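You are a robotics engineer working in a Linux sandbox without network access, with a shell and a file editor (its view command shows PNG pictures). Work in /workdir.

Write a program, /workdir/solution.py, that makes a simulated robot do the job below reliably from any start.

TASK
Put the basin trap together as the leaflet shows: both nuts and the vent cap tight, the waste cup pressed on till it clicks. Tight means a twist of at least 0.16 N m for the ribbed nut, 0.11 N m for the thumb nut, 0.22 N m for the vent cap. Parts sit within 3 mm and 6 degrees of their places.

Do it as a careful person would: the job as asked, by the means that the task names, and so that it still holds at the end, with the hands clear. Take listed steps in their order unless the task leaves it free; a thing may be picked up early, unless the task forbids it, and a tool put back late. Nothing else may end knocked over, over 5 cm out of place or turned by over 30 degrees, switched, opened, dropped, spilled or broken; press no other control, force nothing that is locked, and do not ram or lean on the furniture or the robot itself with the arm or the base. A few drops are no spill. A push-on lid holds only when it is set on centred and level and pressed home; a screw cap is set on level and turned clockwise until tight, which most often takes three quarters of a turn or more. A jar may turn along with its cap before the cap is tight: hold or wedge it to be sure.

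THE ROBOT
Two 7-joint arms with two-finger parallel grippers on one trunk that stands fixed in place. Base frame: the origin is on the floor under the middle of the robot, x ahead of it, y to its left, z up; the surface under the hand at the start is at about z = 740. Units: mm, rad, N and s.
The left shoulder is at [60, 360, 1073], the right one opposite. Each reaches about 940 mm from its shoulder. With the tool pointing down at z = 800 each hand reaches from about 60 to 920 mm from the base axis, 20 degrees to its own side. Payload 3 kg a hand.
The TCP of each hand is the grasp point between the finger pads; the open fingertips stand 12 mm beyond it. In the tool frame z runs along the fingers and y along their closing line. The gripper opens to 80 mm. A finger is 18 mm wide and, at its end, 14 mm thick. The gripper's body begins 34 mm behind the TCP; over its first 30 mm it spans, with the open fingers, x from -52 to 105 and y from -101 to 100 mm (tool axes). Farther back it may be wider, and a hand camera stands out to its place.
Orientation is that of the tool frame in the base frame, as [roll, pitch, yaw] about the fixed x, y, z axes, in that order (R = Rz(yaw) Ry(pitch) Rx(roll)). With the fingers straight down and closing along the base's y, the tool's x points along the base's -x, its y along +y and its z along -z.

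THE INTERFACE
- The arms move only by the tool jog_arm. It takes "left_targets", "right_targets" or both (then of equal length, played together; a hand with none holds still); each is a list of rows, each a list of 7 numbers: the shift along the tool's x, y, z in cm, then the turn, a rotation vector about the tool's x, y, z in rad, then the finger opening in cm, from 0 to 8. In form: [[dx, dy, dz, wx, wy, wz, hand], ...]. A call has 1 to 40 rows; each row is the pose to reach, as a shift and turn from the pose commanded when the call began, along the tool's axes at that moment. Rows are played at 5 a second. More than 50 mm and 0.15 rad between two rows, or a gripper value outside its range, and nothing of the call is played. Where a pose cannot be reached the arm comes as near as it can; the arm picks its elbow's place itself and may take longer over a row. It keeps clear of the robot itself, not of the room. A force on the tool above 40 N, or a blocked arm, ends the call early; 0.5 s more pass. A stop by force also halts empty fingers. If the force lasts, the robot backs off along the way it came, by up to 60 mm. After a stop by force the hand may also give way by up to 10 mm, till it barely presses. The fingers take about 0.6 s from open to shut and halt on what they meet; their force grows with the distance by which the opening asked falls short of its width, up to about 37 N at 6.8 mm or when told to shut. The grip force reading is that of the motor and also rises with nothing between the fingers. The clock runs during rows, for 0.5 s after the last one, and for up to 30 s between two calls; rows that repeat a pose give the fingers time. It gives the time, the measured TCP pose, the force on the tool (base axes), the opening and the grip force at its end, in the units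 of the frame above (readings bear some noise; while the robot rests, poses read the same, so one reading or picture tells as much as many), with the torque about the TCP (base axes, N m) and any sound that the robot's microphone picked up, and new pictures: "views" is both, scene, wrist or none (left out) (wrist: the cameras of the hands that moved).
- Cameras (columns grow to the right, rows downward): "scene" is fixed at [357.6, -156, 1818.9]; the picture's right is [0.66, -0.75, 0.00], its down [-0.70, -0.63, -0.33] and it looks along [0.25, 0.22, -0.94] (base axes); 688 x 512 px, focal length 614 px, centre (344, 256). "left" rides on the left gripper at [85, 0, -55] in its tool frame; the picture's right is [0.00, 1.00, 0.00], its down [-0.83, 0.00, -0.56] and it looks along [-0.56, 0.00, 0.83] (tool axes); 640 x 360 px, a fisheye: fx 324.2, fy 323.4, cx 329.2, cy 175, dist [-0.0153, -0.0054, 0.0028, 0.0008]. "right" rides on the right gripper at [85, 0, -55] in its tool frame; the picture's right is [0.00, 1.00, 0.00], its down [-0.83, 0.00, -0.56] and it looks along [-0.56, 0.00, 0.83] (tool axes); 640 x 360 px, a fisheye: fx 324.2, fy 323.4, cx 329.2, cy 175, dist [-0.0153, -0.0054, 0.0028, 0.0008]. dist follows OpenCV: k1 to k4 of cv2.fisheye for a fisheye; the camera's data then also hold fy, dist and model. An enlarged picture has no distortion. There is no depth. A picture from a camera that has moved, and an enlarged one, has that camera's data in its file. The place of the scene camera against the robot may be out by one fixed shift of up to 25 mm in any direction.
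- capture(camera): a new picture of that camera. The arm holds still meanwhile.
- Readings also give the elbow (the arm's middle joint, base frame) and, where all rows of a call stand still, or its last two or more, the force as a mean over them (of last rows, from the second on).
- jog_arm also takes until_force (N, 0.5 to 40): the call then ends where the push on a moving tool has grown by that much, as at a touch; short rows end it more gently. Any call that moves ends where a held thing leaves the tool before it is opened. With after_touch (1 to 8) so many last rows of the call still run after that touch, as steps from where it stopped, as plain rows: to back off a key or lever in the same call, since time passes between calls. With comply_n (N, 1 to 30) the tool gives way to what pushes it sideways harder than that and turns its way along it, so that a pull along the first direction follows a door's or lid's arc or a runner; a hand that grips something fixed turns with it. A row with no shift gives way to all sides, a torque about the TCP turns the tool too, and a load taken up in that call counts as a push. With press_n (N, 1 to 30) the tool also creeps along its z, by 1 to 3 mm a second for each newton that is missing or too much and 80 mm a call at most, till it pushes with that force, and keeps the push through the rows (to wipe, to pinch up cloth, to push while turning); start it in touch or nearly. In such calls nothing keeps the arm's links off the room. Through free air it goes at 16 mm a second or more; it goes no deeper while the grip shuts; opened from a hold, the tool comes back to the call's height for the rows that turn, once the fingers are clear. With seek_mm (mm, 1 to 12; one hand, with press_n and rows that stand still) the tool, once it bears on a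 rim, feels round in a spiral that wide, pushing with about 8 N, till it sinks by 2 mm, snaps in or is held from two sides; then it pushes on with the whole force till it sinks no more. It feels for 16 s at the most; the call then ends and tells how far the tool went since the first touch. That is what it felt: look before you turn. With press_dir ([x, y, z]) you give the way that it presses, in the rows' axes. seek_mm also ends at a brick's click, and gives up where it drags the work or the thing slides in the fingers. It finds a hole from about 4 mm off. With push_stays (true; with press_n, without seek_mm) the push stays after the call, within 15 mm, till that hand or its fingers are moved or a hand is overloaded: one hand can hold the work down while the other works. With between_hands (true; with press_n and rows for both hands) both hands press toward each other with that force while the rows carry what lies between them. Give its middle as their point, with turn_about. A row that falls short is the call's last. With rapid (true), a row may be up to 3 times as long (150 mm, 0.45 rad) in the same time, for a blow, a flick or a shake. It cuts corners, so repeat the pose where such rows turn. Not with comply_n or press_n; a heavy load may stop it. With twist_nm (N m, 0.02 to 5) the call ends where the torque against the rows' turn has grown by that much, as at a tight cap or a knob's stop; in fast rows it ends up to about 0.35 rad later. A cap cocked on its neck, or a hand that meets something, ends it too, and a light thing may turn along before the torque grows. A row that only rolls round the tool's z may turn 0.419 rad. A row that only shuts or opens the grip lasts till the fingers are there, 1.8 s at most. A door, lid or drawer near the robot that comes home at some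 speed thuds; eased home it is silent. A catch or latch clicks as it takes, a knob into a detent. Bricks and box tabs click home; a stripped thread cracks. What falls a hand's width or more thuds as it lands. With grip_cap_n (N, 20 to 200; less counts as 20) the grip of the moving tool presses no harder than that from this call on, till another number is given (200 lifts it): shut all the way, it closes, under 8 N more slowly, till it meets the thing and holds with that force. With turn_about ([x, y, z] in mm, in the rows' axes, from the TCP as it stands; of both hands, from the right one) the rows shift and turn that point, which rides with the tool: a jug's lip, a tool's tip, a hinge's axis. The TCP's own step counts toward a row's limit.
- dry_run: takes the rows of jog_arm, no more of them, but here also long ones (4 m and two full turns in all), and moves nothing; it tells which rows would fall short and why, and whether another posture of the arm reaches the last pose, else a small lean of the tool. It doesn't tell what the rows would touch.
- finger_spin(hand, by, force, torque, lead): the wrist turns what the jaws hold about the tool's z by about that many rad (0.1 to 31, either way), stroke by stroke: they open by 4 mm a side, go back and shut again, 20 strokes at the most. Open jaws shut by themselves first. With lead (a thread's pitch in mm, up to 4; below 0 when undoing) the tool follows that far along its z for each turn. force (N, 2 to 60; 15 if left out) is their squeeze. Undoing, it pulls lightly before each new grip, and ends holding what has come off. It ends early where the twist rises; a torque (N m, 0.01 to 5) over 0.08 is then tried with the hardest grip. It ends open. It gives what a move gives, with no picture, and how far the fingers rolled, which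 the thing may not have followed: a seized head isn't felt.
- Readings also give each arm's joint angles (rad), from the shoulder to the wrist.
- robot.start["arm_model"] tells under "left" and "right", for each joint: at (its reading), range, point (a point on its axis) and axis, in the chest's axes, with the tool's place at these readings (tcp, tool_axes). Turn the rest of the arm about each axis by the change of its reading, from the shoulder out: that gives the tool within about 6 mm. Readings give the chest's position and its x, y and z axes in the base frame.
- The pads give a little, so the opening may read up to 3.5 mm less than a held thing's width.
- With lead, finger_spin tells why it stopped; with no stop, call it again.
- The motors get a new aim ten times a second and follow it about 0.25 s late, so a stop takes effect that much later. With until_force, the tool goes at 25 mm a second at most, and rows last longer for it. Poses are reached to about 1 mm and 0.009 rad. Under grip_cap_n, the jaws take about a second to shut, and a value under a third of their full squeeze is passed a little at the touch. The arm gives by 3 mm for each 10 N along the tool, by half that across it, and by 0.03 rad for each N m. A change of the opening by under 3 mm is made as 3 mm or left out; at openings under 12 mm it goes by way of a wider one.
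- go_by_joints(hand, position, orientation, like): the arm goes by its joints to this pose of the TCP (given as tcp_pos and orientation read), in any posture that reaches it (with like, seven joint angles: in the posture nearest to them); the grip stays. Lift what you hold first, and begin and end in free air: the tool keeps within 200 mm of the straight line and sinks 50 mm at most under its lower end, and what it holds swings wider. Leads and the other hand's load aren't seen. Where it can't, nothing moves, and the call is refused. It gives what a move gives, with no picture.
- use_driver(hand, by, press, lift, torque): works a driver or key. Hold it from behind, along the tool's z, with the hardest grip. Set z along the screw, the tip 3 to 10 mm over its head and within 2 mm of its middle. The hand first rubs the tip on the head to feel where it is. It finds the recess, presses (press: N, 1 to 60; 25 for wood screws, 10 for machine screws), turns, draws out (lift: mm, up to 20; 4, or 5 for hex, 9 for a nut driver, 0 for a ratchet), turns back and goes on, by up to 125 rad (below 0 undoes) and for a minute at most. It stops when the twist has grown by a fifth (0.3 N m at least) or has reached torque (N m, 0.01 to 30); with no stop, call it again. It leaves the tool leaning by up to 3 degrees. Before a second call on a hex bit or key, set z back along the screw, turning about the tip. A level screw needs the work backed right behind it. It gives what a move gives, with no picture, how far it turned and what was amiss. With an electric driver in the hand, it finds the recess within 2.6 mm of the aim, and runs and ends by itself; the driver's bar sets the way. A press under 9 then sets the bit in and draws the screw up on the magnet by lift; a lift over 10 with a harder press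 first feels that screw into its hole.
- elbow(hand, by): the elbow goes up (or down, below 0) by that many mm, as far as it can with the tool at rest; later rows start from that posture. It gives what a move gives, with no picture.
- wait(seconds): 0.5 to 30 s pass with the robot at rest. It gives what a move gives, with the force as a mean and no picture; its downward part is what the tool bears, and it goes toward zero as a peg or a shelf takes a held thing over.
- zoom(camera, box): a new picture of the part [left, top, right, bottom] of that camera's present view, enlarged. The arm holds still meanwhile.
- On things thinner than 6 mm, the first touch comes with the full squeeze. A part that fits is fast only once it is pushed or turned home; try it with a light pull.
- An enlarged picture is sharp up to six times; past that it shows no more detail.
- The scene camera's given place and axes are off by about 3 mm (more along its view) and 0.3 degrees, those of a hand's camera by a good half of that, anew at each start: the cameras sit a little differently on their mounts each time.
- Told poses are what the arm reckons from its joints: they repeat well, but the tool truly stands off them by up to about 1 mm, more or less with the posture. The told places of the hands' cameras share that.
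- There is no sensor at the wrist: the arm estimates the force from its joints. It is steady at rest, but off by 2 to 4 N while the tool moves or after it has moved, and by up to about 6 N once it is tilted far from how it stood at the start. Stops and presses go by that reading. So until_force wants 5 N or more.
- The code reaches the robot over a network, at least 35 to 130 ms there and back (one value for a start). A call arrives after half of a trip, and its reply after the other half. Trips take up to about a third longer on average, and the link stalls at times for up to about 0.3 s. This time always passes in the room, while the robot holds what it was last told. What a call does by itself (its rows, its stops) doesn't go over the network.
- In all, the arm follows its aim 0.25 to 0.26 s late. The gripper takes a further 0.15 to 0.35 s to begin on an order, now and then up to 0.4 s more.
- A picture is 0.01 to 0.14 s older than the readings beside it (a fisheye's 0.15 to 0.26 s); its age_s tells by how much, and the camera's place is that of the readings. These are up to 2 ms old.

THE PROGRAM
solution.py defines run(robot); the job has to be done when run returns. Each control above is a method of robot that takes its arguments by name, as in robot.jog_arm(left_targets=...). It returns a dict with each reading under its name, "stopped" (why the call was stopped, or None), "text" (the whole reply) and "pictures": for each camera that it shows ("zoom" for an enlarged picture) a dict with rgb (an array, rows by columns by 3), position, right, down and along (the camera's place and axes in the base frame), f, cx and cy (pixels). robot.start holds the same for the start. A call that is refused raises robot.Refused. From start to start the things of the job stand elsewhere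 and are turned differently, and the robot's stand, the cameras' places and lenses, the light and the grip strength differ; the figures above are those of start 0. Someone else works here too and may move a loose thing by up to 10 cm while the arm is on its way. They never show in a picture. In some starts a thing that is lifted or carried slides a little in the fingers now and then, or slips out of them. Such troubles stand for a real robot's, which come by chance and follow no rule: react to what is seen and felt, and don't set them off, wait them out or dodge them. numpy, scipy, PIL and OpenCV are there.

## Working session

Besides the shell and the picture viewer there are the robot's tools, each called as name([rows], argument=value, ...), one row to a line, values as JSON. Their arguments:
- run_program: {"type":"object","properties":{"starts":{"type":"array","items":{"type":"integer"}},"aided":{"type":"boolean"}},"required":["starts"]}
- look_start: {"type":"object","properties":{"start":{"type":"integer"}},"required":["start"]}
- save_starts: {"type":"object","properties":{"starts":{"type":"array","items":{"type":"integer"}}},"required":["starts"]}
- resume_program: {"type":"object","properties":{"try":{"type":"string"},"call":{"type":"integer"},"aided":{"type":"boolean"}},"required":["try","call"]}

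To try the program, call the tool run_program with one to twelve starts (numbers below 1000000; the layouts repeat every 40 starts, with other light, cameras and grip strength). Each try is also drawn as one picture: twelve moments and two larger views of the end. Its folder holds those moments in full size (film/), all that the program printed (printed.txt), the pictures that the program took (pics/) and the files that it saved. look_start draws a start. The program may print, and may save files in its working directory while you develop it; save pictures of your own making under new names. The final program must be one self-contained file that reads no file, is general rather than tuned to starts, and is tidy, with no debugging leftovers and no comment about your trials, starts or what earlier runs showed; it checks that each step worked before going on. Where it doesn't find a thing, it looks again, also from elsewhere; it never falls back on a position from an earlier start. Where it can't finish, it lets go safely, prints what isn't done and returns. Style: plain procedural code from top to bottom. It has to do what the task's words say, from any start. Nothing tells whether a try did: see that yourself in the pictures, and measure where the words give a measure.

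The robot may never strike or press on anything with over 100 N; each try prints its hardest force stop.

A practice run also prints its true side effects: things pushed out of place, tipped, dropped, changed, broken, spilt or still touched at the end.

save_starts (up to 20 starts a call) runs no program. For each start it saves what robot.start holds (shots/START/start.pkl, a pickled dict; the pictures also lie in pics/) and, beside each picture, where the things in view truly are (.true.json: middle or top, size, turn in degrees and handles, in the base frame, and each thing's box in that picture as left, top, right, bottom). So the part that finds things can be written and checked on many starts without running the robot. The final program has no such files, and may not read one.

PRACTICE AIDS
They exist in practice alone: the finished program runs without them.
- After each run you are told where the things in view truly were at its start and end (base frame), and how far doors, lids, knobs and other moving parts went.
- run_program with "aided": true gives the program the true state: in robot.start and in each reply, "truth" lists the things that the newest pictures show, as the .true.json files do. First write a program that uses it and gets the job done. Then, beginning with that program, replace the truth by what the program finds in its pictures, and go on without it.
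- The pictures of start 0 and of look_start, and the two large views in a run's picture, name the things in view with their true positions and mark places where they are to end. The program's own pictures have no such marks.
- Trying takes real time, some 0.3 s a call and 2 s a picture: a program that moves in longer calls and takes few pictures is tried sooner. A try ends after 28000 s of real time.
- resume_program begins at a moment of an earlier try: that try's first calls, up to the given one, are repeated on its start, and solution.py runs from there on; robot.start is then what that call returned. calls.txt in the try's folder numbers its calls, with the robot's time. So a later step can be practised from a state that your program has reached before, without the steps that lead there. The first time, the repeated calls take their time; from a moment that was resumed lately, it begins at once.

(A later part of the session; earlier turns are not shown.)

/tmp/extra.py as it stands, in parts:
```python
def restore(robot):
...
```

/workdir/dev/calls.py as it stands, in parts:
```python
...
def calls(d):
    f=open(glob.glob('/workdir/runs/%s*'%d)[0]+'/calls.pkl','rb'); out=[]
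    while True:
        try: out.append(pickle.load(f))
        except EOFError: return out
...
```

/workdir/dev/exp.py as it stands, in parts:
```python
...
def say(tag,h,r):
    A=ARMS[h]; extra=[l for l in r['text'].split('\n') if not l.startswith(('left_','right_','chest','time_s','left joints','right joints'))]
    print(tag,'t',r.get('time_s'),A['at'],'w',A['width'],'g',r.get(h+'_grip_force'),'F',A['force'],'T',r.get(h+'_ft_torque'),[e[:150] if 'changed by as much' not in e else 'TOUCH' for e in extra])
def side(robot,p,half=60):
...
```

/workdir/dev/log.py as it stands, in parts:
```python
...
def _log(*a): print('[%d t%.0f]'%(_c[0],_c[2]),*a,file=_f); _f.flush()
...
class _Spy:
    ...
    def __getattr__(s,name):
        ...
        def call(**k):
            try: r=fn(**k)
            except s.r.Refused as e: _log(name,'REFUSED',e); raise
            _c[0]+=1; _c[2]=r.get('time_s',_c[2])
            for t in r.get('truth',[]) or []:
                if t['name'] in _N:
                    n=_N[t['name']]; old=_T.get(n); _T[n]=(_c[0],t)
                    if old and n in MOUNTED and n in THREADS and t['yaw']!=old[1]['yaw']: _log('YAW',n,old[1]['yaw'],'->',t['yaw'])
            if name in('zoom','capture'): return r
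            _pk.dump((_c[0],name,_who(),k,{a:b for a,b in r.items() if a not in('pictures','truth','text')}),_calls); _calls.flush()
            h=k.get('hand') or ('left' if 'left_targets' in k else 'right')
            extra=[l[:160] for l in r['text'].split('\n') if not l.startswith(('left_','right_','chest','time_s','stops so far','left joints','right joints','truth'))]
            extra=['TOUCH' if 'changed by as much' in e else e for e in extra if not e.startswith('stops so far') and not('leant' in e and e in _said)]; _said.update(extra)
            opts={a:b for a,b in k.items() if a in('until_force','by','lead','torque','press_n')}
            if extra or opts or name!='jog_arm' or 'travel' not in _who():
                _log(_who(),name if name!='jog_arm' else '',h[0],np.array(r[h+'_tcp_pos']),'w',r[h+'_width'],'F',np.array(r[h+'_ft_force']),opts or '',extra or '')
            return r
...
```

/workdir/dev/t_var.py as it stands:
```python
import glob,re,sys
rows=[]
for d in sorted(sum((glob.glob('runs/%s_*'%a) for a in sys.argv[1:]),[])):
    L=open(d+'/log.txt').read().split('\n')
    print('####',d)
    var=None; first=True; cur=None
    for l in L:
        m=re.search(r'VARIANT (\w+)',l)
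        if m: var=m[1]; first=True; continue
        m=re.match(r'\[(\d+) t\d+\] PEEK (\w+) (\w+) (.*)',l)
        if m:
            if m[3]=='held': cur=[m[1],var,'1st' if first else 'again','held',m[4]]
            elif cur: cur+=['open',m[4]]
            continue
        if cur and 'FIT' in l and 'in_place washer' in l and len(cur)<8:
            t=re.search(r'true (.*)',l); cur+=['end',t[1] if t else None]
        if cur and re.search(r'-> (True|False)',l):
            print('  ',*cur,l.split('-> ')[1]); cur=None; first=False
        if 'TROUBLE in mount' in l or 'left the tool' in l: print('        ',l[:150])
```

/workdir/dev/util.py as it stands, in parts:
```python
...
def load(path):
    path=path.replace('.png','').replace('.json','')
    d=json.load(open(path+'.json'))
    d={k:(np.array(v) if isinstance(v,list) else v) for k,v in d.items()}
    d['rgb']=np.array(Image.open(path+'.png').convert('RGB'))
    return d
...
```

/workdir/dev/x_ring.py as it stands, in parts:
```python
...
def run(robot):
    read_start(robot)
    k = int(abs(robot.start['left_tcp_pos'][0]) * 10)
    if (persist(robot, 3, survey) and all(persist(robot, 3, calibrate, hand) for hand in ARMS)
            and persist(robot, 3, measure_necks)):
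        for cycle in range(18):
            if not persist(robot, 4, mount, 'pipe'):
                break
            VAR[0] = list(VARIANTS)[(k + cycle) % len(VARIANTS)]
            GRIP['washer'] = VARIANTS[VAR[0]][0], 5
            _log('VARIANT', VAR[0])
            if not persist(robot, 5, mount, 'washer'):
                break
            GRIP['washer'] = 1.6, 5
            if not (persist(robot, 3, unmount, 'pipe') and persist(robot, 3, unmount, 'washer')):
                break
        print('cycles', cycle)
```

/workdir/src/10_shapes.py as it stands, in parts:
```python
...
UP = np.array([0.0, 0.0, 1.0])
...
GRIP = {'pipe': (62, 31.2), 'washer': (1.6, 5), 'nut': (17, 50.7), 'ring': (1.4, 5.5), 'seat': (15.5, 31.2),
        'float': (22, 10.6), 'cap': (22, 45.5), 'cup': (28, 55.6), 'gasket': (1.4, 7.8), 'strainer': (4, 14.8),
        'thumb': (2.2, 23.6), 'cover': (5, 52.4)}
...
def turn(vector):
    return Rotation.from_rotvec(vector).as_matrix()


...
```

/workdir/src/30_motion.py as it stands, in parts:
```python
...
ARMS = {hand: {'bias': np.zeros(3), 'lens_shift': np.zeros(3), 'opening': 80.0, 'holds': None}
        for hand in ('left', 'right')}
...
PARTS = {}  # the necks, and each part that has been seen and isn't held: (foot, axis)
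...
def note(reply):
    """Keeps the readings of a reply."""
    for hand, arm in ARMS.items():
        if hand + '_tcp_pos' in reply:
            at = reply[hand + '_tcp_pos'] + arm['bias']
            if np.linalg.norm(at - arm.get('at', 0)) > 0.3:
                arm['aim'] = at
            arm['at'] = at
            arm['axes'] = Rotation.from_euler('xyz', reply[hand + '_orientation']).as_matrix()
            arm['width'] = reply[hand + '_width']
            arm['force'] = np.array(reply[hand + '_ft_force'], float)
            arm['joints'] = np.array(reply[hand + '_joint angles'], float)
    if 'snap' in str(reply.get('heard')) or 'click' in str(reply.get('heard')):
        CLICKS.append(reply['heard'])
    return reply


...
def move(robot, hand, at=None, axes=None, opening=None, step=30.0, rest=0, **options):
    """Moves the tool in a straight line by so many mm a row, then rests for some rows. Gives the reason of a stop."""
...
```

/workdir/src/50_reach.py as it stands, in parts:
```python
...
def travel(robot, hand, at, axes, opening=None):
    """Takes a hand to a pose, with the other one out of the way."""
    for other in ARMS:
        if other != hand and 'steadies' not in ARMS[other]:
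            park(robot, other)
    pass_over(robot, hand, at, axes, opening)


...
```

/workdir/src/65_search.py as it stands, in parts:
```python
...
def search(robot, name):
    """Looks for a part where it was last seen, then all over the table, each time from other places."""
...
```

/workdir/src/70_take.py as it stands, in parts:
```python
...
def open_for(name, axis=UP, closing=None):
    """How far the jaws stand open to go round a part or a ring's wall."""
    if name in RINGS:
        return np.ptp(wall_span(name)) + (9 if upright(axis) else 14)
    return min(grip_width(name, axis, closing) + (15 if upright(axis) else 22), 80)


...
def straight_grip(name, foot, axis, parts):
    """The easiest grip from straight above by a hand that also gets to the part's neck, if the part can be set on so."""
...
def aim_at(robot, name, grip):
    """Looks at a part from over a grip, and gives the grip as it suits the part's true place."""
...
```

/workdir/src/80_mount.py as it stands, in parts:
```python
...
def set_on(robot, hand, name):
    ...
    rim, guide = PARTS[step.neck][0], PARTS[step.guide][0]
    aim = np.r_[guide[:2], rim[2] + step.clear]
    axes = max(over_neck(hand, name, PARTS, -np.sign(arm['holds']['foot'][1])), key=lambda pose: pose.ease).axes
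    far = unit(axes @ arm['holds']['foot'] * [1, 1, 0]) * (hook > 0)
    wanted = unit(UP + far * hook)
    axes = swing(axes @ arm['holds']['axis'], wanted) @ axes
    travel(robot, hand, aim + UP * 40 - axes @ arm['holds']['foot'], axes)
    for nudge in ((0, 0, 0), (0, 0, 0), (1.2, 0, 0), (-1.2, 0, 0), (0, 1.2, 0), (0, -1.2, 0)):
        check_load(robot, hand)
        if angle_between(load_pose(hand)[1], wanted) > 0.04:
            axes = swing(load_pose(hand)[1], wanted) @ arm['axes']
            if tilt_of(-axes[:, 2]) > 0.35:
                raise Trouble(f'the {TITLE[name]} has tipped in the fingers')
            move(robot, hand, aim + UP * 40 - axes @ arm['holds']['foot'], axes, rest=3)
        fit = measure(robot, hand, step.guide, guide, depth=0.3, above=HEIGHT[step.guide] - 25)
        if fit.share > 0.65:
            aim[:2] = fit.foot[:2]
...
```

View /tmp/a.png

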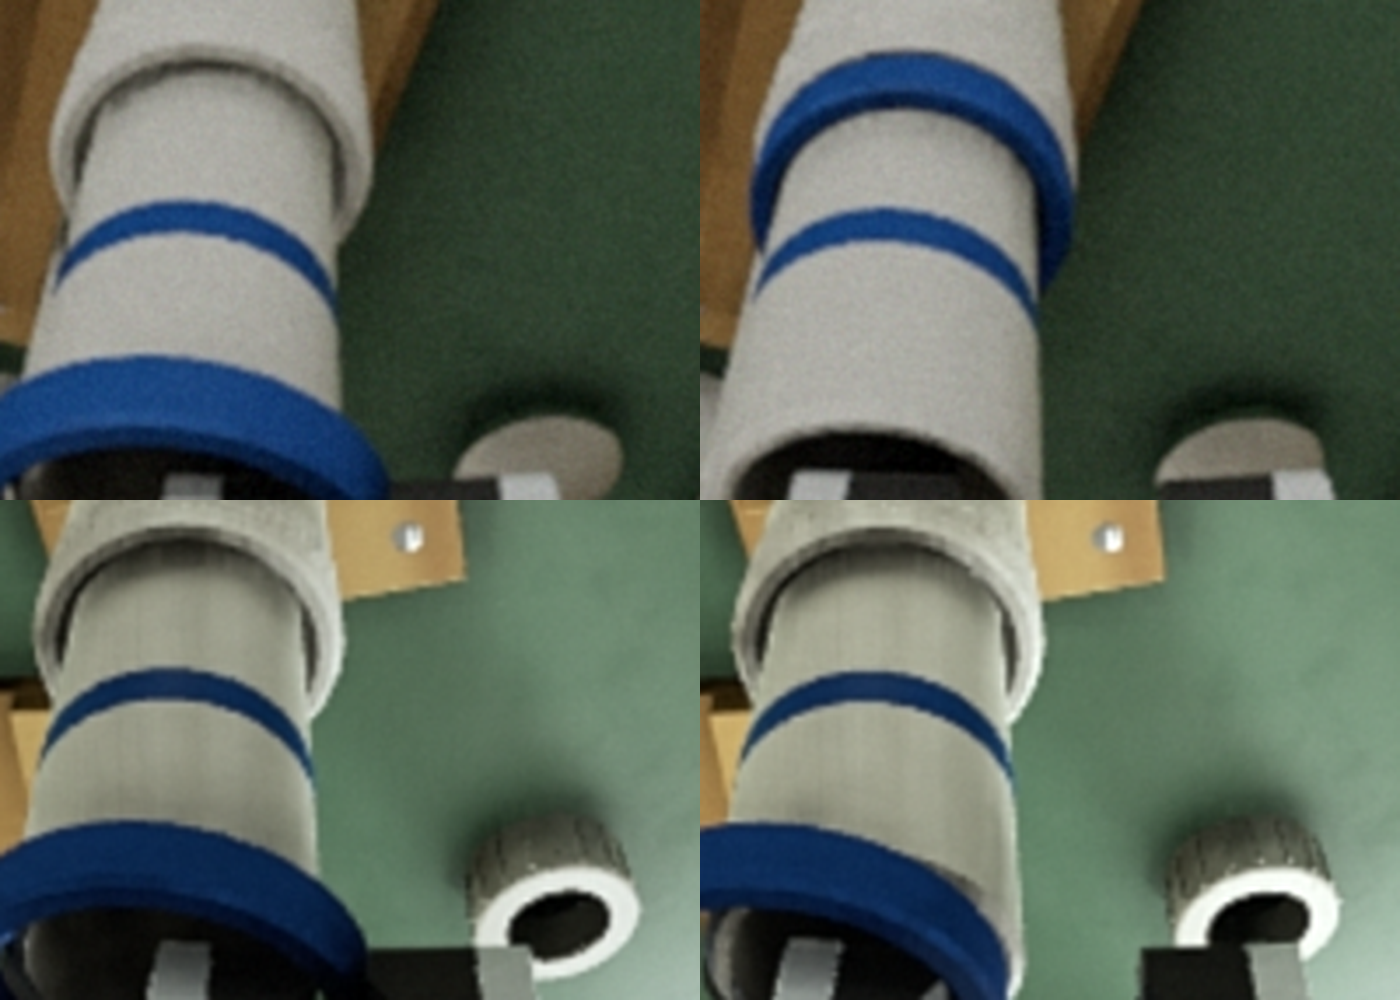

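```bash
cd /workdir; python3 - <<'EOF'
from PIL import Image
d='runs/044_start166/pics/'
ims=[Image.open(d+n).convert('RGB') for n in ('112_left.png','114_left.png','189_right.png','191_right.png')]
W=Image.new('RGB',(1400,1000))
for k,im in enumerate(ims):
    c=im.crop((200,200,424,360)).resize((700,500),Image.LANCZOS)
    W.paste(c,((k%2)*700,(k//2)*500))
W.save('/tmp/a.png')
EOF
```

```text
(no output)
```

View /tmp/a.png

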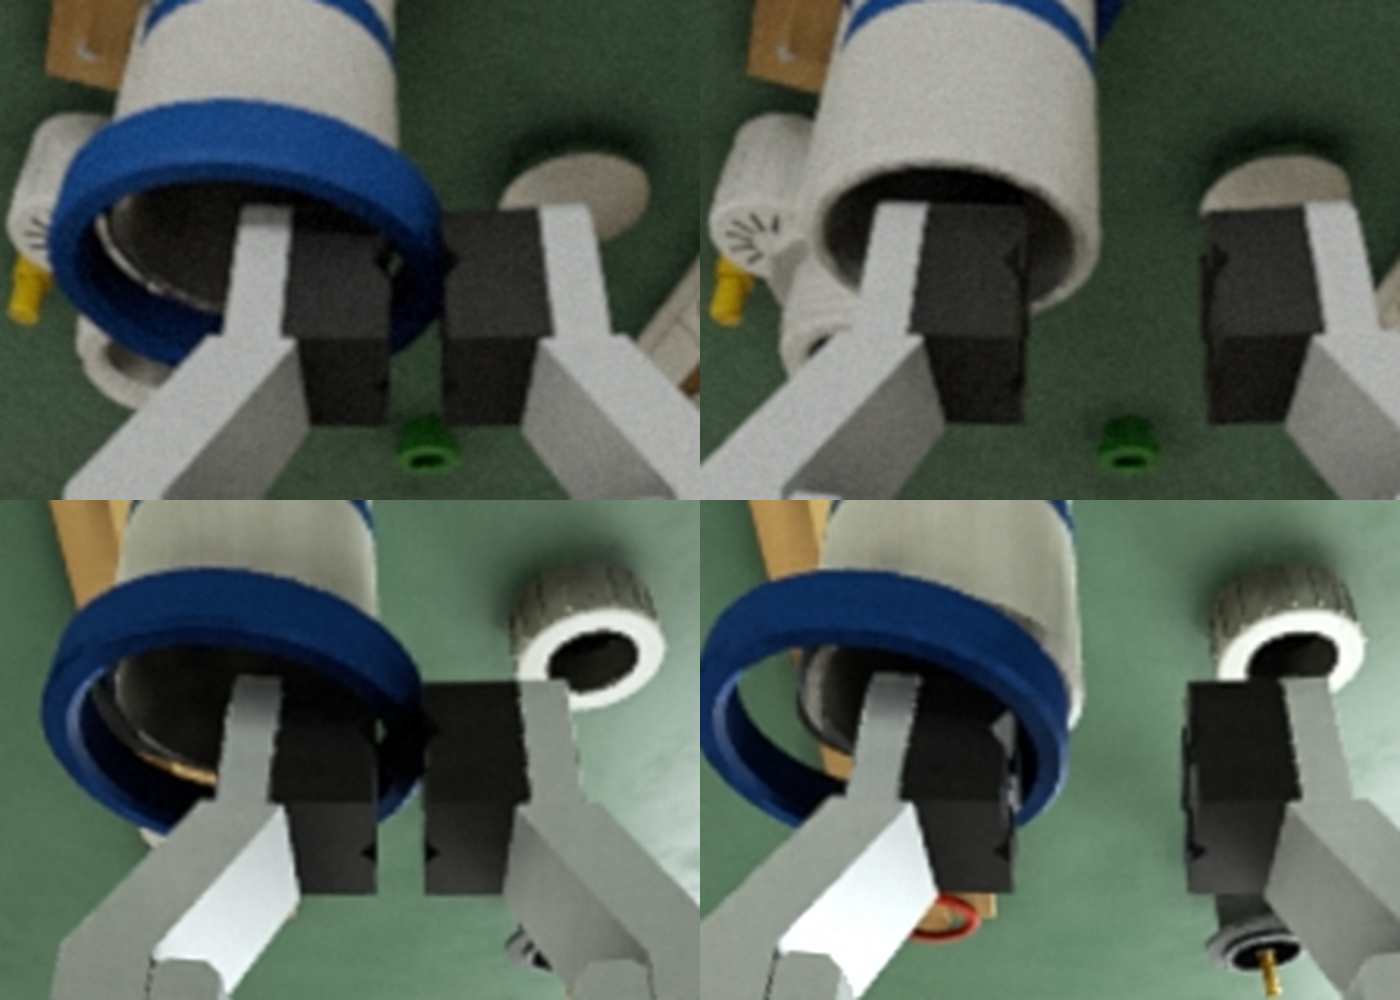

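```bash
cd /workdir; cat > dev/t_rings.py <<'EOF'
"""release geometry and outcome: t_rings.py NAME runs.."""
import pickle,glob,sys,re,numpy as np
from scipy.spatial.transform import Rotation as Ro
np.set_printoptions(suppress=True,precision=1,linewidth=220)
TOP={'washer':919.5,'ring':885,'gasket':865+35.1+44.3}
rows=[]
for d in sorted(sum((glob.glob('runs/%s_*'%a) for a in sys.argv[2:]),[])):
    try: log=open(d+'/log.txt').read().split('\n')
    except Exception: continue
    calls={}; fh=open(d+'/calls.pkl','rb')
    while True:
        try: n,name,who,k,r=pickle.load(fh); calls[n]=(name,who,k,r)
        except Exception: break
    name=sys.argv[1]; cl=None; var='-'; guide=None
    for i,l in enumerate(log):
        m=re.search(r'VARIANT (\w+)',l)
        if m: var=m[1]
        m=re.match(r'\[(\d+) t\d+\]   FIT (\d+) (\w+) (\w+)',l)
        if not m: continue
        n,f,who,part=int(m[1]),int(m[2]),m[3],m[4]
        if who=='check_load' and part==name: cl=(n,pickle.load(open(d+'/fit_%03d_%s.pkl'%(f,part),'rb'))); guide=None
        if who=='set_on' and cl and n<=cl[0]+2: guide=pickle.load(open(d+'/fit_%03d_%s.pkl'%(f,part),'rb'))
        if who=='in_place' and part==name and cl and guide:
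            out=pickle.load(open(d+'/fit_%03d_%s.pkl'%(f,part),'rb'))['true']
            lg=[c for c in sorted(calls) if cl[0]<c<n and calls[c][1].startswith('let_go')]
            if not lg: cl=None; continue
            lg=lg[0]; h='left' if 'left_targets' in calls[lg][2] else 'right'
            P=lambda c:(np.array(calls[c][3][h+'_tcp_pos']),Ro.from_euler('xyz',calls[c][3][h+'_orientation']).as_matrix())
            c0=max(c for c in calls if c<cl[0]); at,R=P(c0); foot=(cl[1]['out'][0]-at)@R; ax=cl[1]['out'][1]@R
            far=R@foot*[1,1,0]; far/=np.linalg.norm(far); side=np.cross([0,0,1],far)
            last=max(c for c in calls if c<lg)
            at,R=P(last); F=at+R@foot; A=R@ax; o=F-guide['out'][0]
            s=' | tip %4.1f off far %4.1f side %4.1f depth near %4.1f far %4.1f'%((at+R[:,2]*12.3)[2]-TOP[name],o@far,o@side,TOP[name]-(F[2]+17*A@far),TOP[name]-(F[2]-17*A@far))
            nx=[x for x in log[i:i+60] if re.search(r'\]   -> \(array',x)]
            hi=''; t=out and min(out['tilt'],180-out['tilt'])
            if out and t>1 and nx and out['centre'][2]>912:
                a=np.array(eval(re.findall(r'array\((\[.*?\])\)',nx[0])[1])); hi='low side at %.0f'%np.degrees(np.arctan2(a@side,a@far))
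            res='?' if not out else 'ok' if t<2 and np.hypot(*(np.array(out['centre'][:2])-guide['out'][0][:2]))<8 else 'STUCK' if np.hypot(*(np.array(out['centre'][:2])-guide['out'][0][:2]))>8 else 'HANG %d z%d'%(t,out['centre'][2])
            print(d[5:].replace('start','').ljust(8),'%4d'%lg,var,h[0],'grip %4.1f x %4.1f y %4.1f w %.1f f %2.0f tilt %4.1f %4.1f'%(foot[2]-12.3,foot[0],abs(foot[1]),calls[last][3][h+'_width'],calls[last][3][h+'_grip_force'],np.degrees(ax[0]),np.degrees(ax[1])*np.sign(foot[1])),s,'=>',res,hi)
            cl=None
EOF
python3 dev/t_rings.py washer 044 | sort -k6 -n
```

```text
044_176    89 E l grip  0.4 x -1.2 y 17.7 w 5.4 f 22 tilt  0.0 -0.1  | tip  0.2 off far -0.2 side  0.4 depth near  0.3 far  1.0 => ok 
044_174    87 E l grip  0.6 x -1.5 y 17.1 w 5.7 f 18 tilt -0.5  0.0  | tip  0.7 off far  0.4 side  0.5 depth near -0.2 far  0.8 => ok 
044_201   174 E r grip  0.7 x  1.4 y 17.5 w 5.6 f 21 tilt  0.2  0.1  | tip  0.7 off far -0.1 side  0.1 depth near  0.0 far  1.3 => ok 
044_172   867 E r grip  1.0 x -1.9 y 17.0 w 5.5 f 19 tilt -0.2 -0.2  | tip  0.5 off far -0.7 side  0.5 depth near  0.6 far  1.5 => ok 
044_168    90 E l grip  1.1 x -0.5 y 16.7 w 5.6 f 20 tilt  0.3 -0.2  | tip  0.7 off far -0.6 side  0.3 depth near  0.4 far  1.2 => HANG 17 z914 low side at -157
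044_164   463 E l grip  1.2 x  0.1 y 17.7 w 5.4 f 22 tilt  0.0 -0.0  | tip  0.9 off far -0.3 side  0.0 depth near  0.3 far  1.2 => ok 
044_175   216 C l grip  1.4 x -0.9 y 16.7 w 5.3 f 19 tilt -1.4 -3.9  | tip  1.9 off far -0.2 side  0.7 depth near  0.6 far  2.9 => HANG 24 z917 low side at 5
044_171    87 F l grip  1.5 x -0.0 y 17.7 w 4.9 f 21 tilt  0.2 -0.3  | tip  0.4 off far  0.1 side  1.0 depth near  1.2 far  3.3 => HANG 26 z917 low side at 50
044_172  1335 E r grip  1.7 x -2.1 y 17.7 w 5.5 f 20 tilt -0.0 -0.2  | tip  0.4 off far -0.2 side  0.2 depth near  1.3 far  2.3 => ok 
044_179   277 C l grip  1.7 x -0.5 y 18.4 w 5.2 f 22 tilt -0.4 -0.0  | tip  0.6 off far  0.4 side  0.4 depth near  1.2 far  3.2 => ok 
044_168  1088 E r grip  1.8 x -0.2 y 18.3 w 5.2 f 19 tilt -0.1  0.1  | tip  0.8 off far -0.5 side  0.5 depth near  1.0 far  2.3 => ok 
044_179   214 B l grip  1.8 x -0.0 y 18.0 w 4.9 f 23 tilt -0.1  0.1  | tip  1.2 off far  0.4 side -0.3 depth near  0.6 far  1.6 => ok 
044_176   155 F l grip  1.9 x -1.3 y 17.3 w 5.1 f 20 tilt -0.1  0.1  | tip  0.9 off far  0.8 side  0.3 depth near  0.9 far  3.3 => ok 
044_179    88 F l grip  1.9 x -0.1 y 18.3 w 5.2 f 22 tilt -0.1  0.3  | tip  1.4 off far  0.3 side  0.2 depth near  0.5 far  2.7 => ok 
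044_174   248 A r grip  2.0 x -0.3 y 18.4 w 5.1 f 21 tilt  0.1 -0.0  | tip  0.4 off far -0.9 side  0.7 depth near  1.6 far  2.8 => ok 
044_164   399 D l grip  2.1 x  0.1 y 17.5 w 5.1 f 23 tilt -0.1  0.1  | tip  1.5 off far -0.2 side -0.4 depth near  0.6 far  4.3 => ok 
044_174   167 F r grip  2.1 x -0.5 y 18.4 w 5.2 f 21 tilt -0.3  0.1  | tip  1.6 off far  0.7 side -0.1 depth near  0.5 far  2.8 => ok 
044_176   221 A l grip  2.1 x -1.5 y 18.3 w 4.8 f 22 tilt -0.0 -0.2  | tip  0.3 off far  0.1 side  0.0 depth near  1.9 far  2.8 => STUCK 
044_164   232 B l grip  2.2 x  0.5 y 18.0 w 5.1 f 22 tilt -0.0  0.1  | tip  1.5 off far  0.4 side -0.6 depth near  0.7 far  1.7 => HANG 23 z917 low side at -44
044_164   591 A l grip  2.2 x  0.1 y 17.5 w 5.1 f 22 tilt -0.4 -0.0  | tip  1.2 off far -0.5 side -0.2 depth near  1.1 far  2.0 => ok 
044_166    89 E l grip  2.2 x -1.0 y 18.2 w 5.3 f 20 tilt -0.1 -0.1  | tip  0.8 off far  0.1 side  0.0 depth near  1.5 far  2.3 => ok 
044_179   151 A l grip  2.2 x -0.3 y 18.3 w 4.9 f 23 tilt -0.2 -0.1  | tip  0.4 off far  0.0 side  1.5 depth near  1.9 far  2.8 => ok 
044_201   535 D r grip  2.2 x  1.8 y 17.4 w 5.0 f 20 tilt  0.4  0.1  | tip  1.1 off far -0.7 side -0.2 depth near  1.1 far  5.0 => STUCK 
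044_164    89 F l grip  2.3 x  0.3 y 17.5 w 5.0 f 22 tilt -0.2 -0.4  | tip  2.0 off far  1.4 side -0.2 depth near  0.4 far  2.1 => HANG 15 z917 low side at -34
044_164   258 B r grip  2.3 x -0.2 y 17.5 w 5.0 f 22 tilt -0.6 -1.6  | tip  1.1 off far  0.2 side -0.8 depth near  1.7 far  1.8 => ok 
044_175    88 B l grip  2.3 x -0.8 y 16.9 w 5.1 f 26 tilt  0.3 -0.1  | tip  1.3 off far  0.0 side  0.2 depth near  1.0 far  1.8 => ok 
044_175   191 C l grip  2.3 x -0.5 y 17.5 w 4.9 f 25 tilt -1.5 -3.7  | tip  2.0 off far -0.2 side  0.1 depth near  1.4 far  3.9 => HANG 28 z918 low side at -15
044_201   446 C r grip  2.3 x  1.5 y 17.6 w 5.0 f 20 tilt -0.0 -0.0  | tip  0.7 off far -0.4 side  0.3 depth near  1.6 far  3.5 => ok 
044_164   168 A l grip  2.4 x  0.0 y 17.6 w 5.1 f 22 tilt  0.3  0.3  | tip  0.9 off far  0.5 side -0.2 depth near  1.4 far  2.4 => ok 
044_172    90 B l grip  2.4 x  0.4 y 17.6 w 5.2 f 19 tilt -0.1 -0.1  | tip  1.7 off far  0.1 side -0.3 depth near  0.8 far  1.4 => ok 
044_175   241 C l grip  2.4 x -0.8 y 16.7 w 5.1 f 27 tilt -1.8 -3.2  | tip  1.9 off far -0.1 side  0.1 depth near  1.4 far  3.6 => HANG 11 z915 
044_201   378 B r grip  2.4 x  1.6 y 17.5 w 5.3 f 20 tilt -0.2  0.1  | tip  1.7 off far -0.6 side  0.2 depth near  0.7 far  1.9 => ok 
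044_164   527 F l grip  2.5 x  0.1 y 17.7 w 5.1 f 22 tilt -0.1 -0.0  | tip  1.3 off far  1.0 side -0.5 depth near  1.2 far  3.5 => ok 
044_172   753 D r grip  2.5 x -2.5 y 17.6 w 4.9 f 19 tilt  0.2 -0.3  | tip  0.9 off far -0.2 side  0.2 depth near  1.8 far  5.4 => HANG 30 z917 low side at -8
044_172  1179 C l grip  2.5 x  0.5 y 18.1 w 5.1 f 19 tilt  0.4 -1.7  | tip  1.1 off far -0.3 side -0.2 depth near  1.9 far  3.1 => ok 
044_201   242 F r grip  2.5 x  1.1 y 17.6 w 5.3 f 20 tilt  0.3 -0.3  | tip  2.0 off far  0.7 side  0.1 depth near  0.6 far  2.8 => ok 
044_172  1416 F r grip  2.6 x -2.2 y 17.8 w 5.2 f 20 tilt  0.3 -0.2  | tip  1.9 off far  0.0 side  0.1 depth near  0.8 far  3.2 => ok 
044_172  1506 A r grip  2.6 x -2.3 y 17.2 w 5.3 f 20 tilt  0.0 -0.0  | tip  0.3 off far -0.2 side  0.7 depth near  2.4 far  3.3 => ok 
044_171   660 A r grip  2.7 x -1.3 y 16.7 w 5.1 f 22 tilt  0.1  0.3  | tip  0.8 off far  0.1 side  0.2 depth near  1.8 far  2.7 => ok 
044_172   321 E r grip  2.7 x -2.4 y 17.5 w 5.3 f 20 tilt  0.4  0.2  | tip  0.7 off far -0.8 side  0.3 depth near  2.0 far  3.0 => ok 
044_172   935 F r grip  2.7 x -2.2 y 17.2 w 5.3 f 20 tilt  0.1 -0.1  | tip  1.8 off far  0.7 side  0.1 depth near  0.9 far  2.9 => ok 
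044_174   329 B r grip  2.7 x -0.5 y 18.1 w 5.3 f 18 tilt -0.2  0.1  | tip  1.4 off far  0.1 side  0.5 depth near  1.3 far  2.4 => ok 
044_175   165 C l grip  2.7 x -0.8 y 17.0 w 4.9 f 26 tilt -0.1 -0.2  | tip  1.3 off far  0.3 side -0.0 depth near  1.5 far  3.1 => HANG 24 z917 low side at -1
044_201   310 A r grip  2.7 x  1.5 y 17.5 w 5.3 f 20 tilt -0.2  0.1  | tip  0.6 off far -0.7 side -0.8 depth near  2.1 far  3.3 => ok 
044_164   323 C l grip  2.8 x  0.6 y 17.9 w 5.1 f 22 tilt  0.0 -0.0  | tip  1.1 off far -0.6 side  0.2 depth near  1.7 far  4.0 => ok 
044_168   416 C r grip  2.8 x -0.2 y 18.0 w 5.2 f 20 tilt  0.1  0.2  | tip  0.9 off far  0.1 side  0.7 depth near  1.9 far  4.4 => HANG 18 z917 low side at 3
044_168  1160 F r grip  2.8 x  0.0 y 17.8 w 5.2 f 19 tilt  0.3  0.3  | tip  2.2 off far  0.3 side  0.5 depth near  0.6 far  3.3 => ? 
044_168  1448 D r grip  2.8 x -0.4 y 18.4 w 5.2 f 19 tilt  0.1  0.2  | tip  1.2 off far -0.1 side -0.1 depth near  1.7 far  5.6 => HANG 20 z917 low side at 14
044_171   472 E r grip  2.8 x -1.3 y 16.6 w 5.3 f 21 tilt -0.2 -0.1  | tip  1.2 off far -0.7 side  0.3 depth near  1.6 far  2.3 => ok 
044_172   157 C r grip  2.8 x -1.9 y 17.5 w 4.9 f 20 tilt  0.1 -0.1  | tip  0.8 off far -0.8 side  0.5 depth near  2.1 far  4.1 => HANG 29 z917 low side at 122
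044_172   253 D r grip  2.8 x -2.5 y 17.3 w 5.2 f 20 tilt -0.4 -0.3  | tip  1.1 off far -0.1 side  0.5 depth near  1.8 far  5.4 => ok 
044_172  1003 A r grip  2.8 x -2.3 y 17.4 w 4.9 f 20 tilt  0.5 -0.4  | tip  0.5 off far -0.2 side -0.5 depth near  2.5 far  2.9 => HANG 17 z917 low side at -42
044_172  1086 B r grip  2.8 x -2.4 y 17.0 w 5.2 f 20 tilt  0.4 -0.1  | tip  2.2 off far -0.7 side  0.6 depth near  0.6 far  1.5 => ok 
044_172  1249 D r grip  2.8 x -2.3 y 17.4 w 5.3 f 19 tilt  0.5 -0.2  | tip  0.9 off far -0.0 side  0.2 depth near  2.0 far  5.6 => HANG 14 z915 low side at -21
044_164   655 B l grip  2.9 x  0.3 y 17.6 w 5.1 f 22 tilt  0.2 -0.0  | tip  2.5 off far  0.2 side  0.2 depth near  0.4 far  1.4 => ok 
044_168   527 D r grip  2.9 x -0.7 y 18.1 w 5.2 f 20 tilt  0.3  0.2  | tip  1.1 off far -0.4 side  0.3 depth near  1.9 far  5.7 => ok 
044_168   697 F r grip  2.9 x -0.1 y 18.1 w 5.2 f 19 tilt -0.1  0.3  | tip  2.6 off far  0.5 side  0.3 depth near  0.3 far  2.9 => ok 
044_168   867 B r grip  2.9 x -0.7 y 17.6 w 5.2 f 19 tilt  0.2  0.3  | tip  3.0 off far  0.0 side  0.1 depth near -0.2 far  1.0 => ok 
044_168   935 C r grip  2.9 x -0.2 y 17.9 w 5.2 f 19 tilt  0.2  0.3  | tip  1.1 off far -0.0 side -0.2 depth near  1.8 far  4.2 => HANG 15 z915 low side at 3
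044_168  1019 D r grip  2.9 x -0.6 y 18.1 w 5.2 f 16 tilt -0.0  0.3  | tip  1.0 off far  0.3 side  0.3 depth near  2.0 far  5.4 => ok 
044_171   269 B r grip  2.9 x -1.2 y 16.6 w 5.3 f 21 tilt -0.1  0.6  | tip  1.9 off far -0.2 side -0.2 depth near  0.8 far  2.1 => ok 
044_172   389 F r grip  2.9 x -2.4 y 17.3 w 5.2 f 20 tilt  0.1 -0.1  | tip  2.4 off far  0.7 side -0.9 depth near  0.6 far  2.6 => HANG 18 z917 low side at -68
044_172  1154 C r grip  2.9 x -2.1 y 17.4 w 5.2 f 20 tilt -0.2 -0.1  | tip  0.4 off far -0.2 side  0.3 depth near  2.5 far  4.7 => HANG 18 z917 low side at 12
044_168   172 F r grip  3.0 x -0.5 y 17.9 w 5.2 f 19 tilt  0.3  0.3  | tip  1.8 off far -0.0 side -0.4 depth near  1.1 far  3.4 => ok 
044_168   309 B r grip  3.0 x -0.2 y 18.3 w 5.2 f 19 tilt  0.1  0.2  | tip  3.1 off far -0.9 side -0.7 depth near -0.1 far  1.0 => HANG 16 z917 low side at -164
044_168   765 A r grip  3.0 x -0.2 y 18.3 w 5.2 f 19 tilt -0.0  0.2  | tip  0.7 off far -0.5 side  0.2 depth near  2.3 far  3.6 => ok 
044_172   683 C r grip  3.0 x -2.4 y 17.6 w 5.2 f 19 tilt -0.1 -0.1  | tip  0.6 off far -0.4 side  0.4 depth near  2.4 far  4.7 => ok 
044_168  1296 B r grip  3.1 x -0.4 y 18.2 w 5.2 f 20 tilt  0.6  0.1  | tip  3.0 off far  0.1 side -0.1 depth near  0.1 far  1.2 => HANG 12 z916 low side at -117
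044_168  1379 C r grip  3.1 x -0.3 y 18.0 w 5.2 f 20 tilt  0.2  0.1  | tip  1.3 off far -0.6 side -0.5 depth near  1.8 far  4.1 => ok 
044_171   793 C r grip  3.1 x -0.8 y 16.8 w 5.1 f 21 tilt -0.1  0.3  | tip  1.1 off far -0.1 side -0.0 depth near  1.9 far  4.2 => ok 
044_171   203 A r grip  3.2 x -1.2 y 16.4 w 5.3 f 21 tilt -0.2  0.2  | tip  0.8 off far -0.4 side  0.2 depth near  2.4 far  3.4 => ok 
044_171   336 C r grip  3.2 x -1.0 y 16.3 w 4.9 f 21 tilt  0.2  0.2  | tip  0.9 off far -0.3 side  0.5 depth near  2.1 far  4.5 => ok 
044_171   727 B r grip  3.2 x -1.1 y 16.5 w 5.3 f 21 tilt  0.5 -0.3  | tip  2.3 off far  0.5 side  0.1 depth near  1.0 far  1.7 => ok 
044_171   402 D r grip  3.3 x -0.6 y 16.1 w 4.9 f 21 tilt  0.2  0.2  | tip  1.1 off far -0.4 side  0.4 depth near  2.1 far  6.0 => ok 
044_171   539 F r grip  3.3 x -0.9 y 16.7 w 5.3 f 21 tilt  0.1  0.1  | tip  2.8 off far  0.1 side -0.0 depth near  0.4 far  2.7 => ok 
044_201   107 D l grip  3.3 x -1.6 y 17.4 w 5.3 f 20 tilt  0.4 -0.2  | tip  1.7 off far -0.7 side  0.2 depth near  1.7 far  5.1 => ok 
044_168   241 A r grip  3.4 x -0.7 y 18.2 w 5.2 f 20 tilt  0.3  0.1  | tip  1.4 off far -0.2 side -0.4 depth near  2.0 far  3.1 => ok 
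044_168  1228 A r grip  3.4 x -0.7 y 18.1 w 5.2 f 18 tilt  0.1  0.5  | tip  1.2 off far -0.0 side -0.7 depth near  2.0 far  3.2 => ok 
044_168  1473 D l grip  3.4 x -0.7 y 18.1 w 5.2 f 19 tilt -0.7  1.0  | tip  1.4 off far -0.4 side -0.1 depth near  1.8 far  6.2 => ? 
044_172   484 A r grip  3.5 x -2.0 y 16.9 w 5.1 f 19 tilt  0.1 -0.1  | tip  0.7 off far  0.1 side  0.4 depth near  2.9 far  4.0 => ok 
044_166   158 F r grip  3.6 x -0.1 y 17.3 w 4.8 f 20 tilt -0.1  0.1  | tip  3.7 off far  0.5 side  0.2 depth near -0.1 far  2.2 => STUCK 
044_171   111 F l grip  3.6 x  0.2 y 17.8 w 4.8 f 22 tilt  0.5  1.1  | tip  1.8 off far -0.0 side  0.2 depth near  1.5 far  4.3 => HANG 24 z917 low side at -38
044_168   349 B l grip  3.7 x -0.5 y 16.5 w 5.2 f 16 tilt  0.4 -0.1  | tip  3.3 off far -0.4 side -0.2 depth near  0.4 far  1.0 => ok 
044_171   605 A r grip  3.8 x -0.9 y 16.5 w 4.8 f 21 tilt -0.1  0.4  | tip  1.0 off far  0.0 side -0.2 depth near  2.6 far  3.6 => STUCK 
044_172   613 B l grip  4.7 x  0.5 y 17.7 w 5.2 f 20 tilt -0.3 -0.1  | tip  3.7 off far -0.2 side -0.2 depth near  1.1 far  2.1 => ok 
044_172   782 D r grip  4.9 x -2.3 y 17.5 w 4.9 f 20 tilt  0.3  2.8  | tip  0.4 off far -0.4 side  0.3 depth near  3.7 far  7.3 => HANG 17 z917 low side at 19
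044_172   185 C r grip  5.2 x -1.9 y 17.6 w 5.1 f 21 tilt -2.4  0.1  | tip  0.5 off far  0.1 side -0.0 depth near  4.6 far  6.9 => ok 
044_168   597 E r grip  7.9 x -0.6 y 18.3 w 4.9 f 18 tilt  0.2  0.4  | tip  4.6 off far  0.2 side  0.6 depth near  3.2 far  4.3 => HANG 11 z916 low side at 3
```

```bash
cd /workdir
cat src/30_motion.py; cat dev/rs.sh dev/mk.sh
```

```text
# ---------------------------------------------------------------- moving and looking

ARMS = {hand: {'bias': np.zeros(3), 'lens_shift': np.zeros(3), 'opening': 80.0, 'holds': None}
        for hand in ('left', 'right')}
FIXTURES = {}  # trap, board and leaflet: (middle of the foot, yaw)
PARTS = {}  # the necks, and each part that has been seen and isn't held: (foot, axis)
LAST_SEEN = {}  # each part whose place is in doubt: where to look for it first
MOUNTED = []
PUSHED = []
CLICKS = []


class Trouble(Exception):
    """A step did not go as it should."""


def note(reply):
    """Keeps the readings of a reply."""
    for hand, arm in ARMS.items():
        if hand + '_tcp_pos' in reply:
            at = reply[hand + '_tcp_pos'] + arm['bias']
            if np.linalg.norm(at - arm.get('at', 0)) > 0.3:
                arm['aim'] = at
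            arm['at'] = at
            arm['axes'] = Rotation.from_euler('xyz', reply[hand + '_orientation']).as_matrix()
            arm['width'] = reply[hand + '_width']
            arm['force'] = np.array(reply[hand + '_ft_force'], float)
            arm['joints'] = np.array(reply[hand + '_joint angles'], float)
    if 'snap' in str(reply.get('heard')) or 'click' in str(reply.get('heard')):
        CLICKS.append(reply['heard'])
    return reply


def read_start(robot):
    note(robot.start)
    for hand, arm in ARMS.items():
        lens = {key: value for key, value in robot.start['pictures'][hand].items() if key != 'rgb'}
        for key in ('right', 'down', 'along'):
            lens[key] = lens[key] @ arm['axes']
        lens['position'] = (lens['position'] - arm['at']) @ arm['axes']
        model = {key: np.array(value, float) for key, value in robot.start['arm_model'][hand].items()}
        for key in ('point', 'axis', 'tcp', 'tool_axes'):
            model[key] = model[key] @ robot.start['chest axes']
        for key in ('point', 'tcp'):
            model[key] += robot.start['chest position']
        arm.update(model=model, shoulder=model['point'][0], lens=lens)


def tool_axes(yaw, lean=0.0):
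    """Fingers down. At yaw 0 the camera is on the robot's side; a lean above 0 swings the fingertips away from it."""
    return turn(UP * yaw) @ np.diag([-1.0, 1.0, -1.0]) @ turn([0, -lean, 0])


def bearing(hand, at):
    """The direction in which points lie from the hand's shoulder."""
    offset = at - ARMS[hand]['shoulder']
    return np.arctan2(offset[..., 1], offset[..., 0])


def easy_yaw(hand, at):
    """The yaw of a tool over this point that has the wrist in the middle of its range."""
    model = ARMS[hand]['model']
    return bearing(hand, at) - model['axis'][6] @ model['tool_axes'][2] * model['range'][6].mean()


def heading(hand, at, axes):
    """The tool's yaw, counted so that it runs on without a jump over the whole range of the wrist."""
    middle = easy_yaw(hand, at)
    return middle + (np.arctan2(-axes[..., 0, 1], axes[..., 1, 1]) - middle + np.pi) % (2 * np.pi) - np.pi


def poses_between(hand, start, end, step):
    """Tool poses along a straight line, so many mm apart at most. The wrist turns the way that is open to it."""
    yaw = heading(hand, *end) - heading(hand, *start)
    tip = Rotation.from_matrix(start[1].T @ turn(-UP * yaw) @ end[1]).as_rotvec()
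    count = int(max(np.linalg.norm(end[0] - start[0]) / step, (abs(yaw) + np.linalg.norm(tip)) / 0.14)) + 1
    return [(start[0] + (end[0] - start[0]) * s, turn(UP * yaw * s) @ start[1] @ turn(tip * s))
            for s in np.arange(1, count + 1) / count]


def follow(robot, hand, poses, **options):
    """Takes the tool through these poses, one a row. Gives the reason if it was stopped on the way.

    Rows count from the pose last commanded (the aim), round which the measured one scatters."""
    arm = ARMS[hand]
    while poses:
        turned = np.cumsum([np.linalg.norm(a[1] - b[1]) for a, b in zip([(0, arm['axes'])] + poses, poses)])
        count = min(np.searchsorted(turned, 4.0), 40)
        batch, poses = poses[:count], poses[count:]
        rows = [[*map(float, (at - arm['aim']) @ arm['axes'] / 10),
                 *map(float, Rotation.from_matrix(arm['axes'].T @ axes).as_rotvec()), arm['opening'] / 10]
                for at, axes in batch]
        reply = note(robot.jog_arm(**{hand + '_targets': rows}, **{key: value for key, value in options.items() if value}))
        if arm['holds'] and ('left the tool' in (reply['stopped'] or '') or arm['width'] < 0.4 * arm['holds']['width']):
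            raise lost(hand)
        miss = arm['at'] - batch[-1][0]
        if reply['stopped'] or ('out of reach' in reply['text'] and np.linalg.norm(miss) > 4):
            return reply['stopped'] or 'out of reach'
        if np.linalg.norm(miss) < 2.5:
            arm['aim'] = batch[-1][0] + 0.35 * miss


def lost(hand):
    """Notes that a part has slipped out of a hand, and gives the trouble to raise."""
    arm = ARMS[hand]
    name, arm['holds'] = arm['holds']['name'], None
    LAST_SEEN[name] = arm['at']
    return Trouble(f'the {TITLE[name]} slipped out of the fingers')


def move(robot, hand, at=None, axes=None, opening=None, step=30.0, rest=0, **options):
    """Moves the tool in a straight line by so many mm a row, then rests for some rows. Gives the reason of a stop."""
    arm = ARMS[hand]
    goal = arm['at'] if at is None else at, arm['axes'] if axes is None else axes
    if opening is not None:
        arm['opening'] = float(np.clip(opening, 0, 80))
    return follow(robot, hand, poses_between(hand, (arm['at'], arm['axes']), goal, step) + [goal] * rest, **options)


def load_pose(hand):
    """The foot and the axis of the part that a hand holds."""
    arm = ARMS[hand]
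    return arm['at'] + arm['axes'] @ arm['holds']['foot'], arm['axes'] @ arm['holds']['axis']


def hand_camera(hand):
    """The data of a hand's camera where it is now."""
    arm = ARMS[hand]
    camera = dict(arm['lens'], position=arm['at'] + arm['axes'] @ (arm['lens']['position'] + arm['lens_shift']))
    for key in ('right', 'down', 'along'):
        camera[key] = arm['axes'] @ camera[key]
    return camera


def box_corners(x, y, z):
    return np.array([(a, b, c) for a in x for b in y for c in z], float)


def finger_mask(picture, at, axes, width):
    """What a hand's own fingers cover in its picture."""
    mask, gap = np.zeros(picture['rgb'].shape[:2], np.uint8), width / 2
    pad = box_corners((-10.5, 10.5), (gap - 1.5, gap + 16), (-12, 12.5))
    shank = np.vstack([box_corners((-11, 11), (gap + 5, gap + 17), [-10]),
                       box_corners((-12, 12), (gap + 14, gap + 29), [-36])])
    for side in (-1, 1):
        for corners in (pad, shank):
            paint_hull(mask, picture, at + (corners * [1, side, 1]) @ axes.T)
    return mask


def close_up(robot, hand, points, margin):
    """An enlarged picture of these points with so many mm round them; what stands before them is marked as hidden."""
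    arm, camera = ARMS[hand], hand_camera(hand)
    pixels = project(camera, points)
    border = margin * camera['f'] / np.linalg.norm(points.mean(0) - camera['position'])
    low, high = np.maximum(pixels.min(0) - border, 0), np.minimum(pixels.max(0) + border, [640, 360])
    if (high - low).min() < 12:
        raise Trouble('the place is out of view')
    picture = dict(robot.zoom(camera=hand, box=[int(v) for v in (*low, *high)])['pictures']['zoom'])
    picture['position'] = picture['position'] + arm['axes'] @ arm['lens_shift'] + arm['bias']
    picture['hidden'] = finger_mask(picture, arm['at'], arm['axes'], arm['width'])
    if points[:, 2].min() < TABLE + 40 and not arm['holds']:
        hide_fixtures(picture, points[:, 2].max() - TABLE)
    return picture


def stack_under(name, foot):
    """The neck and the mounted parts that share this part's place, each with the height of its foot over this one's."""
    return [(other, PARTS[other][0][2] - foot[2]) for other in ('inlet', 'vent', *MOUNTED)
            if other != name and np.linalg.norm((PARTS[other][0] - foot)[:2]) < 10]


def measure(robot, hand, name, foot, axis=UP, sideways=3.0, above=-12, **search):
    """The fit of a part or a neck to an enlarged picture."""
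    holds = ARMS[hand]['holds']
    picture = close_up(robot, hand, hull_points(name, foot, axis, above), sideways + 3)
    if holds and holds['name'] != name:
        paint_hull(picture['hidden'], picture, hull_points(holds['name'], *load_pose(hand)))
    return fit_part(picture, name, foot, axis, sideways, above=above, stack=stack_under(name, foot), **search)


#!/bin/bash
# dev/rs.sh TRY CALL [TRY CALL ...] < extra : dev build with those states inlined; extra defines run() and calls restore(robot)
cd /workdir
python3 - "$@" > /tmp/extra.py <<'PY'
import sys,base64,zlib
a=sys.argv[1:]
b=[(int(c),base64.b64encode(zlib.compress(open('/workdir/runs/%s/state_%s.pkl'%(t,c),'rb').read())).decode()) for t,c in zip(a[::2],a[1::2])]
print('''
def restore(robot):
    import pickle,base64,zlib
    all_=[(c,pickle.loads(zlib.decompress(base64.b64decode(b)))) for c,b in %r]
    c,s=min(all_,key=lambda cs:sum(np.linalg.norm(cs[1]['ARMS'][h]['at']-robot.start[h+'_tcp_pos']) for h in ARMS if h+'_tcp_pos' in robot.start))
    for h in ARMS: ARMS[h].update(s['ARMS'][h])
    FIXTURES.update(s['FIXTURES']); PARTS.update(s['PARTS']); LAST_SEEN.update(s['LAST_SEEN']); MOUNTED.extend(s['MOUNTED'])
    BARE[:]=np.unpackbits(s['BARE'])[:BARE.size].reshape(BARE.shape)>0
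    [ARMS[h].setdefault('aim',ARMS[h]['at']) for h in ARMS]; note(robot.start); _c[0]=c
'''%b)
PY
cat >> /tmp/extra.py
dev/mk.sh /tmp/extra.py
#!/bin/bash
# dev build: src + logging (+ extra file given as argument); 'final' = src only
cd /workdir
if [ "$1" = final ]; then cat src/*.py > solution.py; else cat src/*.py $1 dev/log.py > solution.py; fi
python3 -m py_compile solution.py && python3 dev/lint.py
```

```bash
cd /workdir; dev/rs.sh 044_start166 71 <<'EOF'

def run(robot):
    restore(robot)
    for name, asks in (('washer', (7.2, 6.8, 6.4, 6.0, 5.6, 5.2)), ('ring', (7.6, 7.2, 6.8, 6.4, 6.0))):
      for ask in asks:
        grip = straight_grip(name, *PARTS[name], PARTS)
        hand, arm, axis = grip.hand, ARMS[grip.hand], PARTS[name][1]
        opening = open_for(name)
        travel(robot, hand, grip.at + UP * 25, grip.axes, opening)
        _, at, axes, _ = aim_at(robot, name, grip)
        move(robot, hand, at + UP * 13, axes, rest=1)
        stopped = move(robot, hand, at - UP * 5, axes, step=4, until_force=5)
        at = at + UP * (arm['at'][2] + GRIP[name][0] - at[2])
        move(robot, hand, at, axes, rest=2)
        arm['opening'] = ask
        r = note(robot.jog_arm(**{hand + '_targets': [[0, 0, 0, 0, 0, 0, ask / 10]] * 5}))
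        _log('ASK', name, ask, 'w', r[hand + '_width'], 'f', r[hand + '_grip_force'], r['text'][-300:])
        move(robot, hand, at + UP * 25, axes, step=8, rest=3)
        r = robot.capture(camera=hand)
        _log('UP', name, ask, 'w', arm['width'], _T[name][1]['centre'], _T[name][1]['tilt'])
        move(robot, hand, at + UP * 25, axes @ turn([0, 0, 0.5]), rest=1)
        move(robot, hand, at + UP * 25, axes, rest=3)
        r = robot.capture(camera=hand)
        _log('UP2', name, ask, 'w', arm['width'], _T[name][1]['centre'], _T[name][1]['tilt'])
        move(robot, hand, at + UP * 0.5, axes, step=5, rest=2)
        move(robot, hand, at + UP * 0.5, axes, opening, rest=5)
        move(robot, hand, at + UP * 25, axes, step=8)
EOF
```

```text
unused: []
longest line 5247
```

resume_program(try="044_start166", call=71, aided=true)

```text
start 166: the program ran to its end; ended at 409 s after 160 calls; force stops 0; side effects: none; picture: runs/045_start166/film.png
truly, at the start (base frame, mm): inlet pipe middle [502.0, 172.0, 782.0], turned 30.0 degrees; blue washer middle [709.0, 171.0, 761.0], turned -99.0 degrees; red ring middle [748.0, 408.0, 759.0], turned -99.0 degrees; valve seat middle [793.0, -298.0, 752.0], turned 85.0 degrees; valve float middle [593.0, -209.0, 756.0], turned 88.0 degrees; black gasket middle [722.0, 248.0, 760.0], turned -99.0 degrees; strainer middle [735.0, 332.0, 762.0], turned -99.0 degrees; drain cover middle [779.0, -95.0, 751.0], turned -153.0 degrees; ribbed nut middle [574.0, 251.0, 753.0], turned 46.0 degrees; vent cap middle [609.0, -138.0, 761.0], turned 1.0 degrees; waste cup middle [593.0, 446.0, 774.0], turned -40.0 degrees; thumb nut middle [461.0, -71.0, 746.0], turned -75.0 degrees; ribbed board middle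 [728.0, 288.0, 748.0], turned -99.0 degrees
truly, at the end (base frame, mm): inlet pipe middle [640.0, 65.0, 877.0], turned 26.0 degrees; blue washer middle [704.0, 170.0, 761.0], turned -101.0 degrees; red ring middle [744.0, 405.0, 759.0], turned -102.0 degrees; valve seat middle [793.0, -298.0, 752.0], turned 85.0 degrees; valve float middle [593.0, -209.0, 756.0], turned 88.0 degrees; black gasket middle [722.0, 248.0, 760.0], turned -99.0 degrees; strainer middle [736.0, 332.0, 762.0], turned -99.0 degrees; drain cover middle [779.0, -95.0, 751.0], turned -153.0 degrees; ribbed nut middle [574.0, 251.0, 753.0], turned 46.0 degrees; vent cap middle [609.0, -138.0, 761.0], turned 1.0 degrees; waste cup middle [593.0, 446.0, 774.0], turned -40.0 degrees; thumb nut middle [461.0, -71.0, 746.0], turned -75.0 degrees; ribbed board middle [729.0, 288.0, 748.0], turned -99.0 degrees
```

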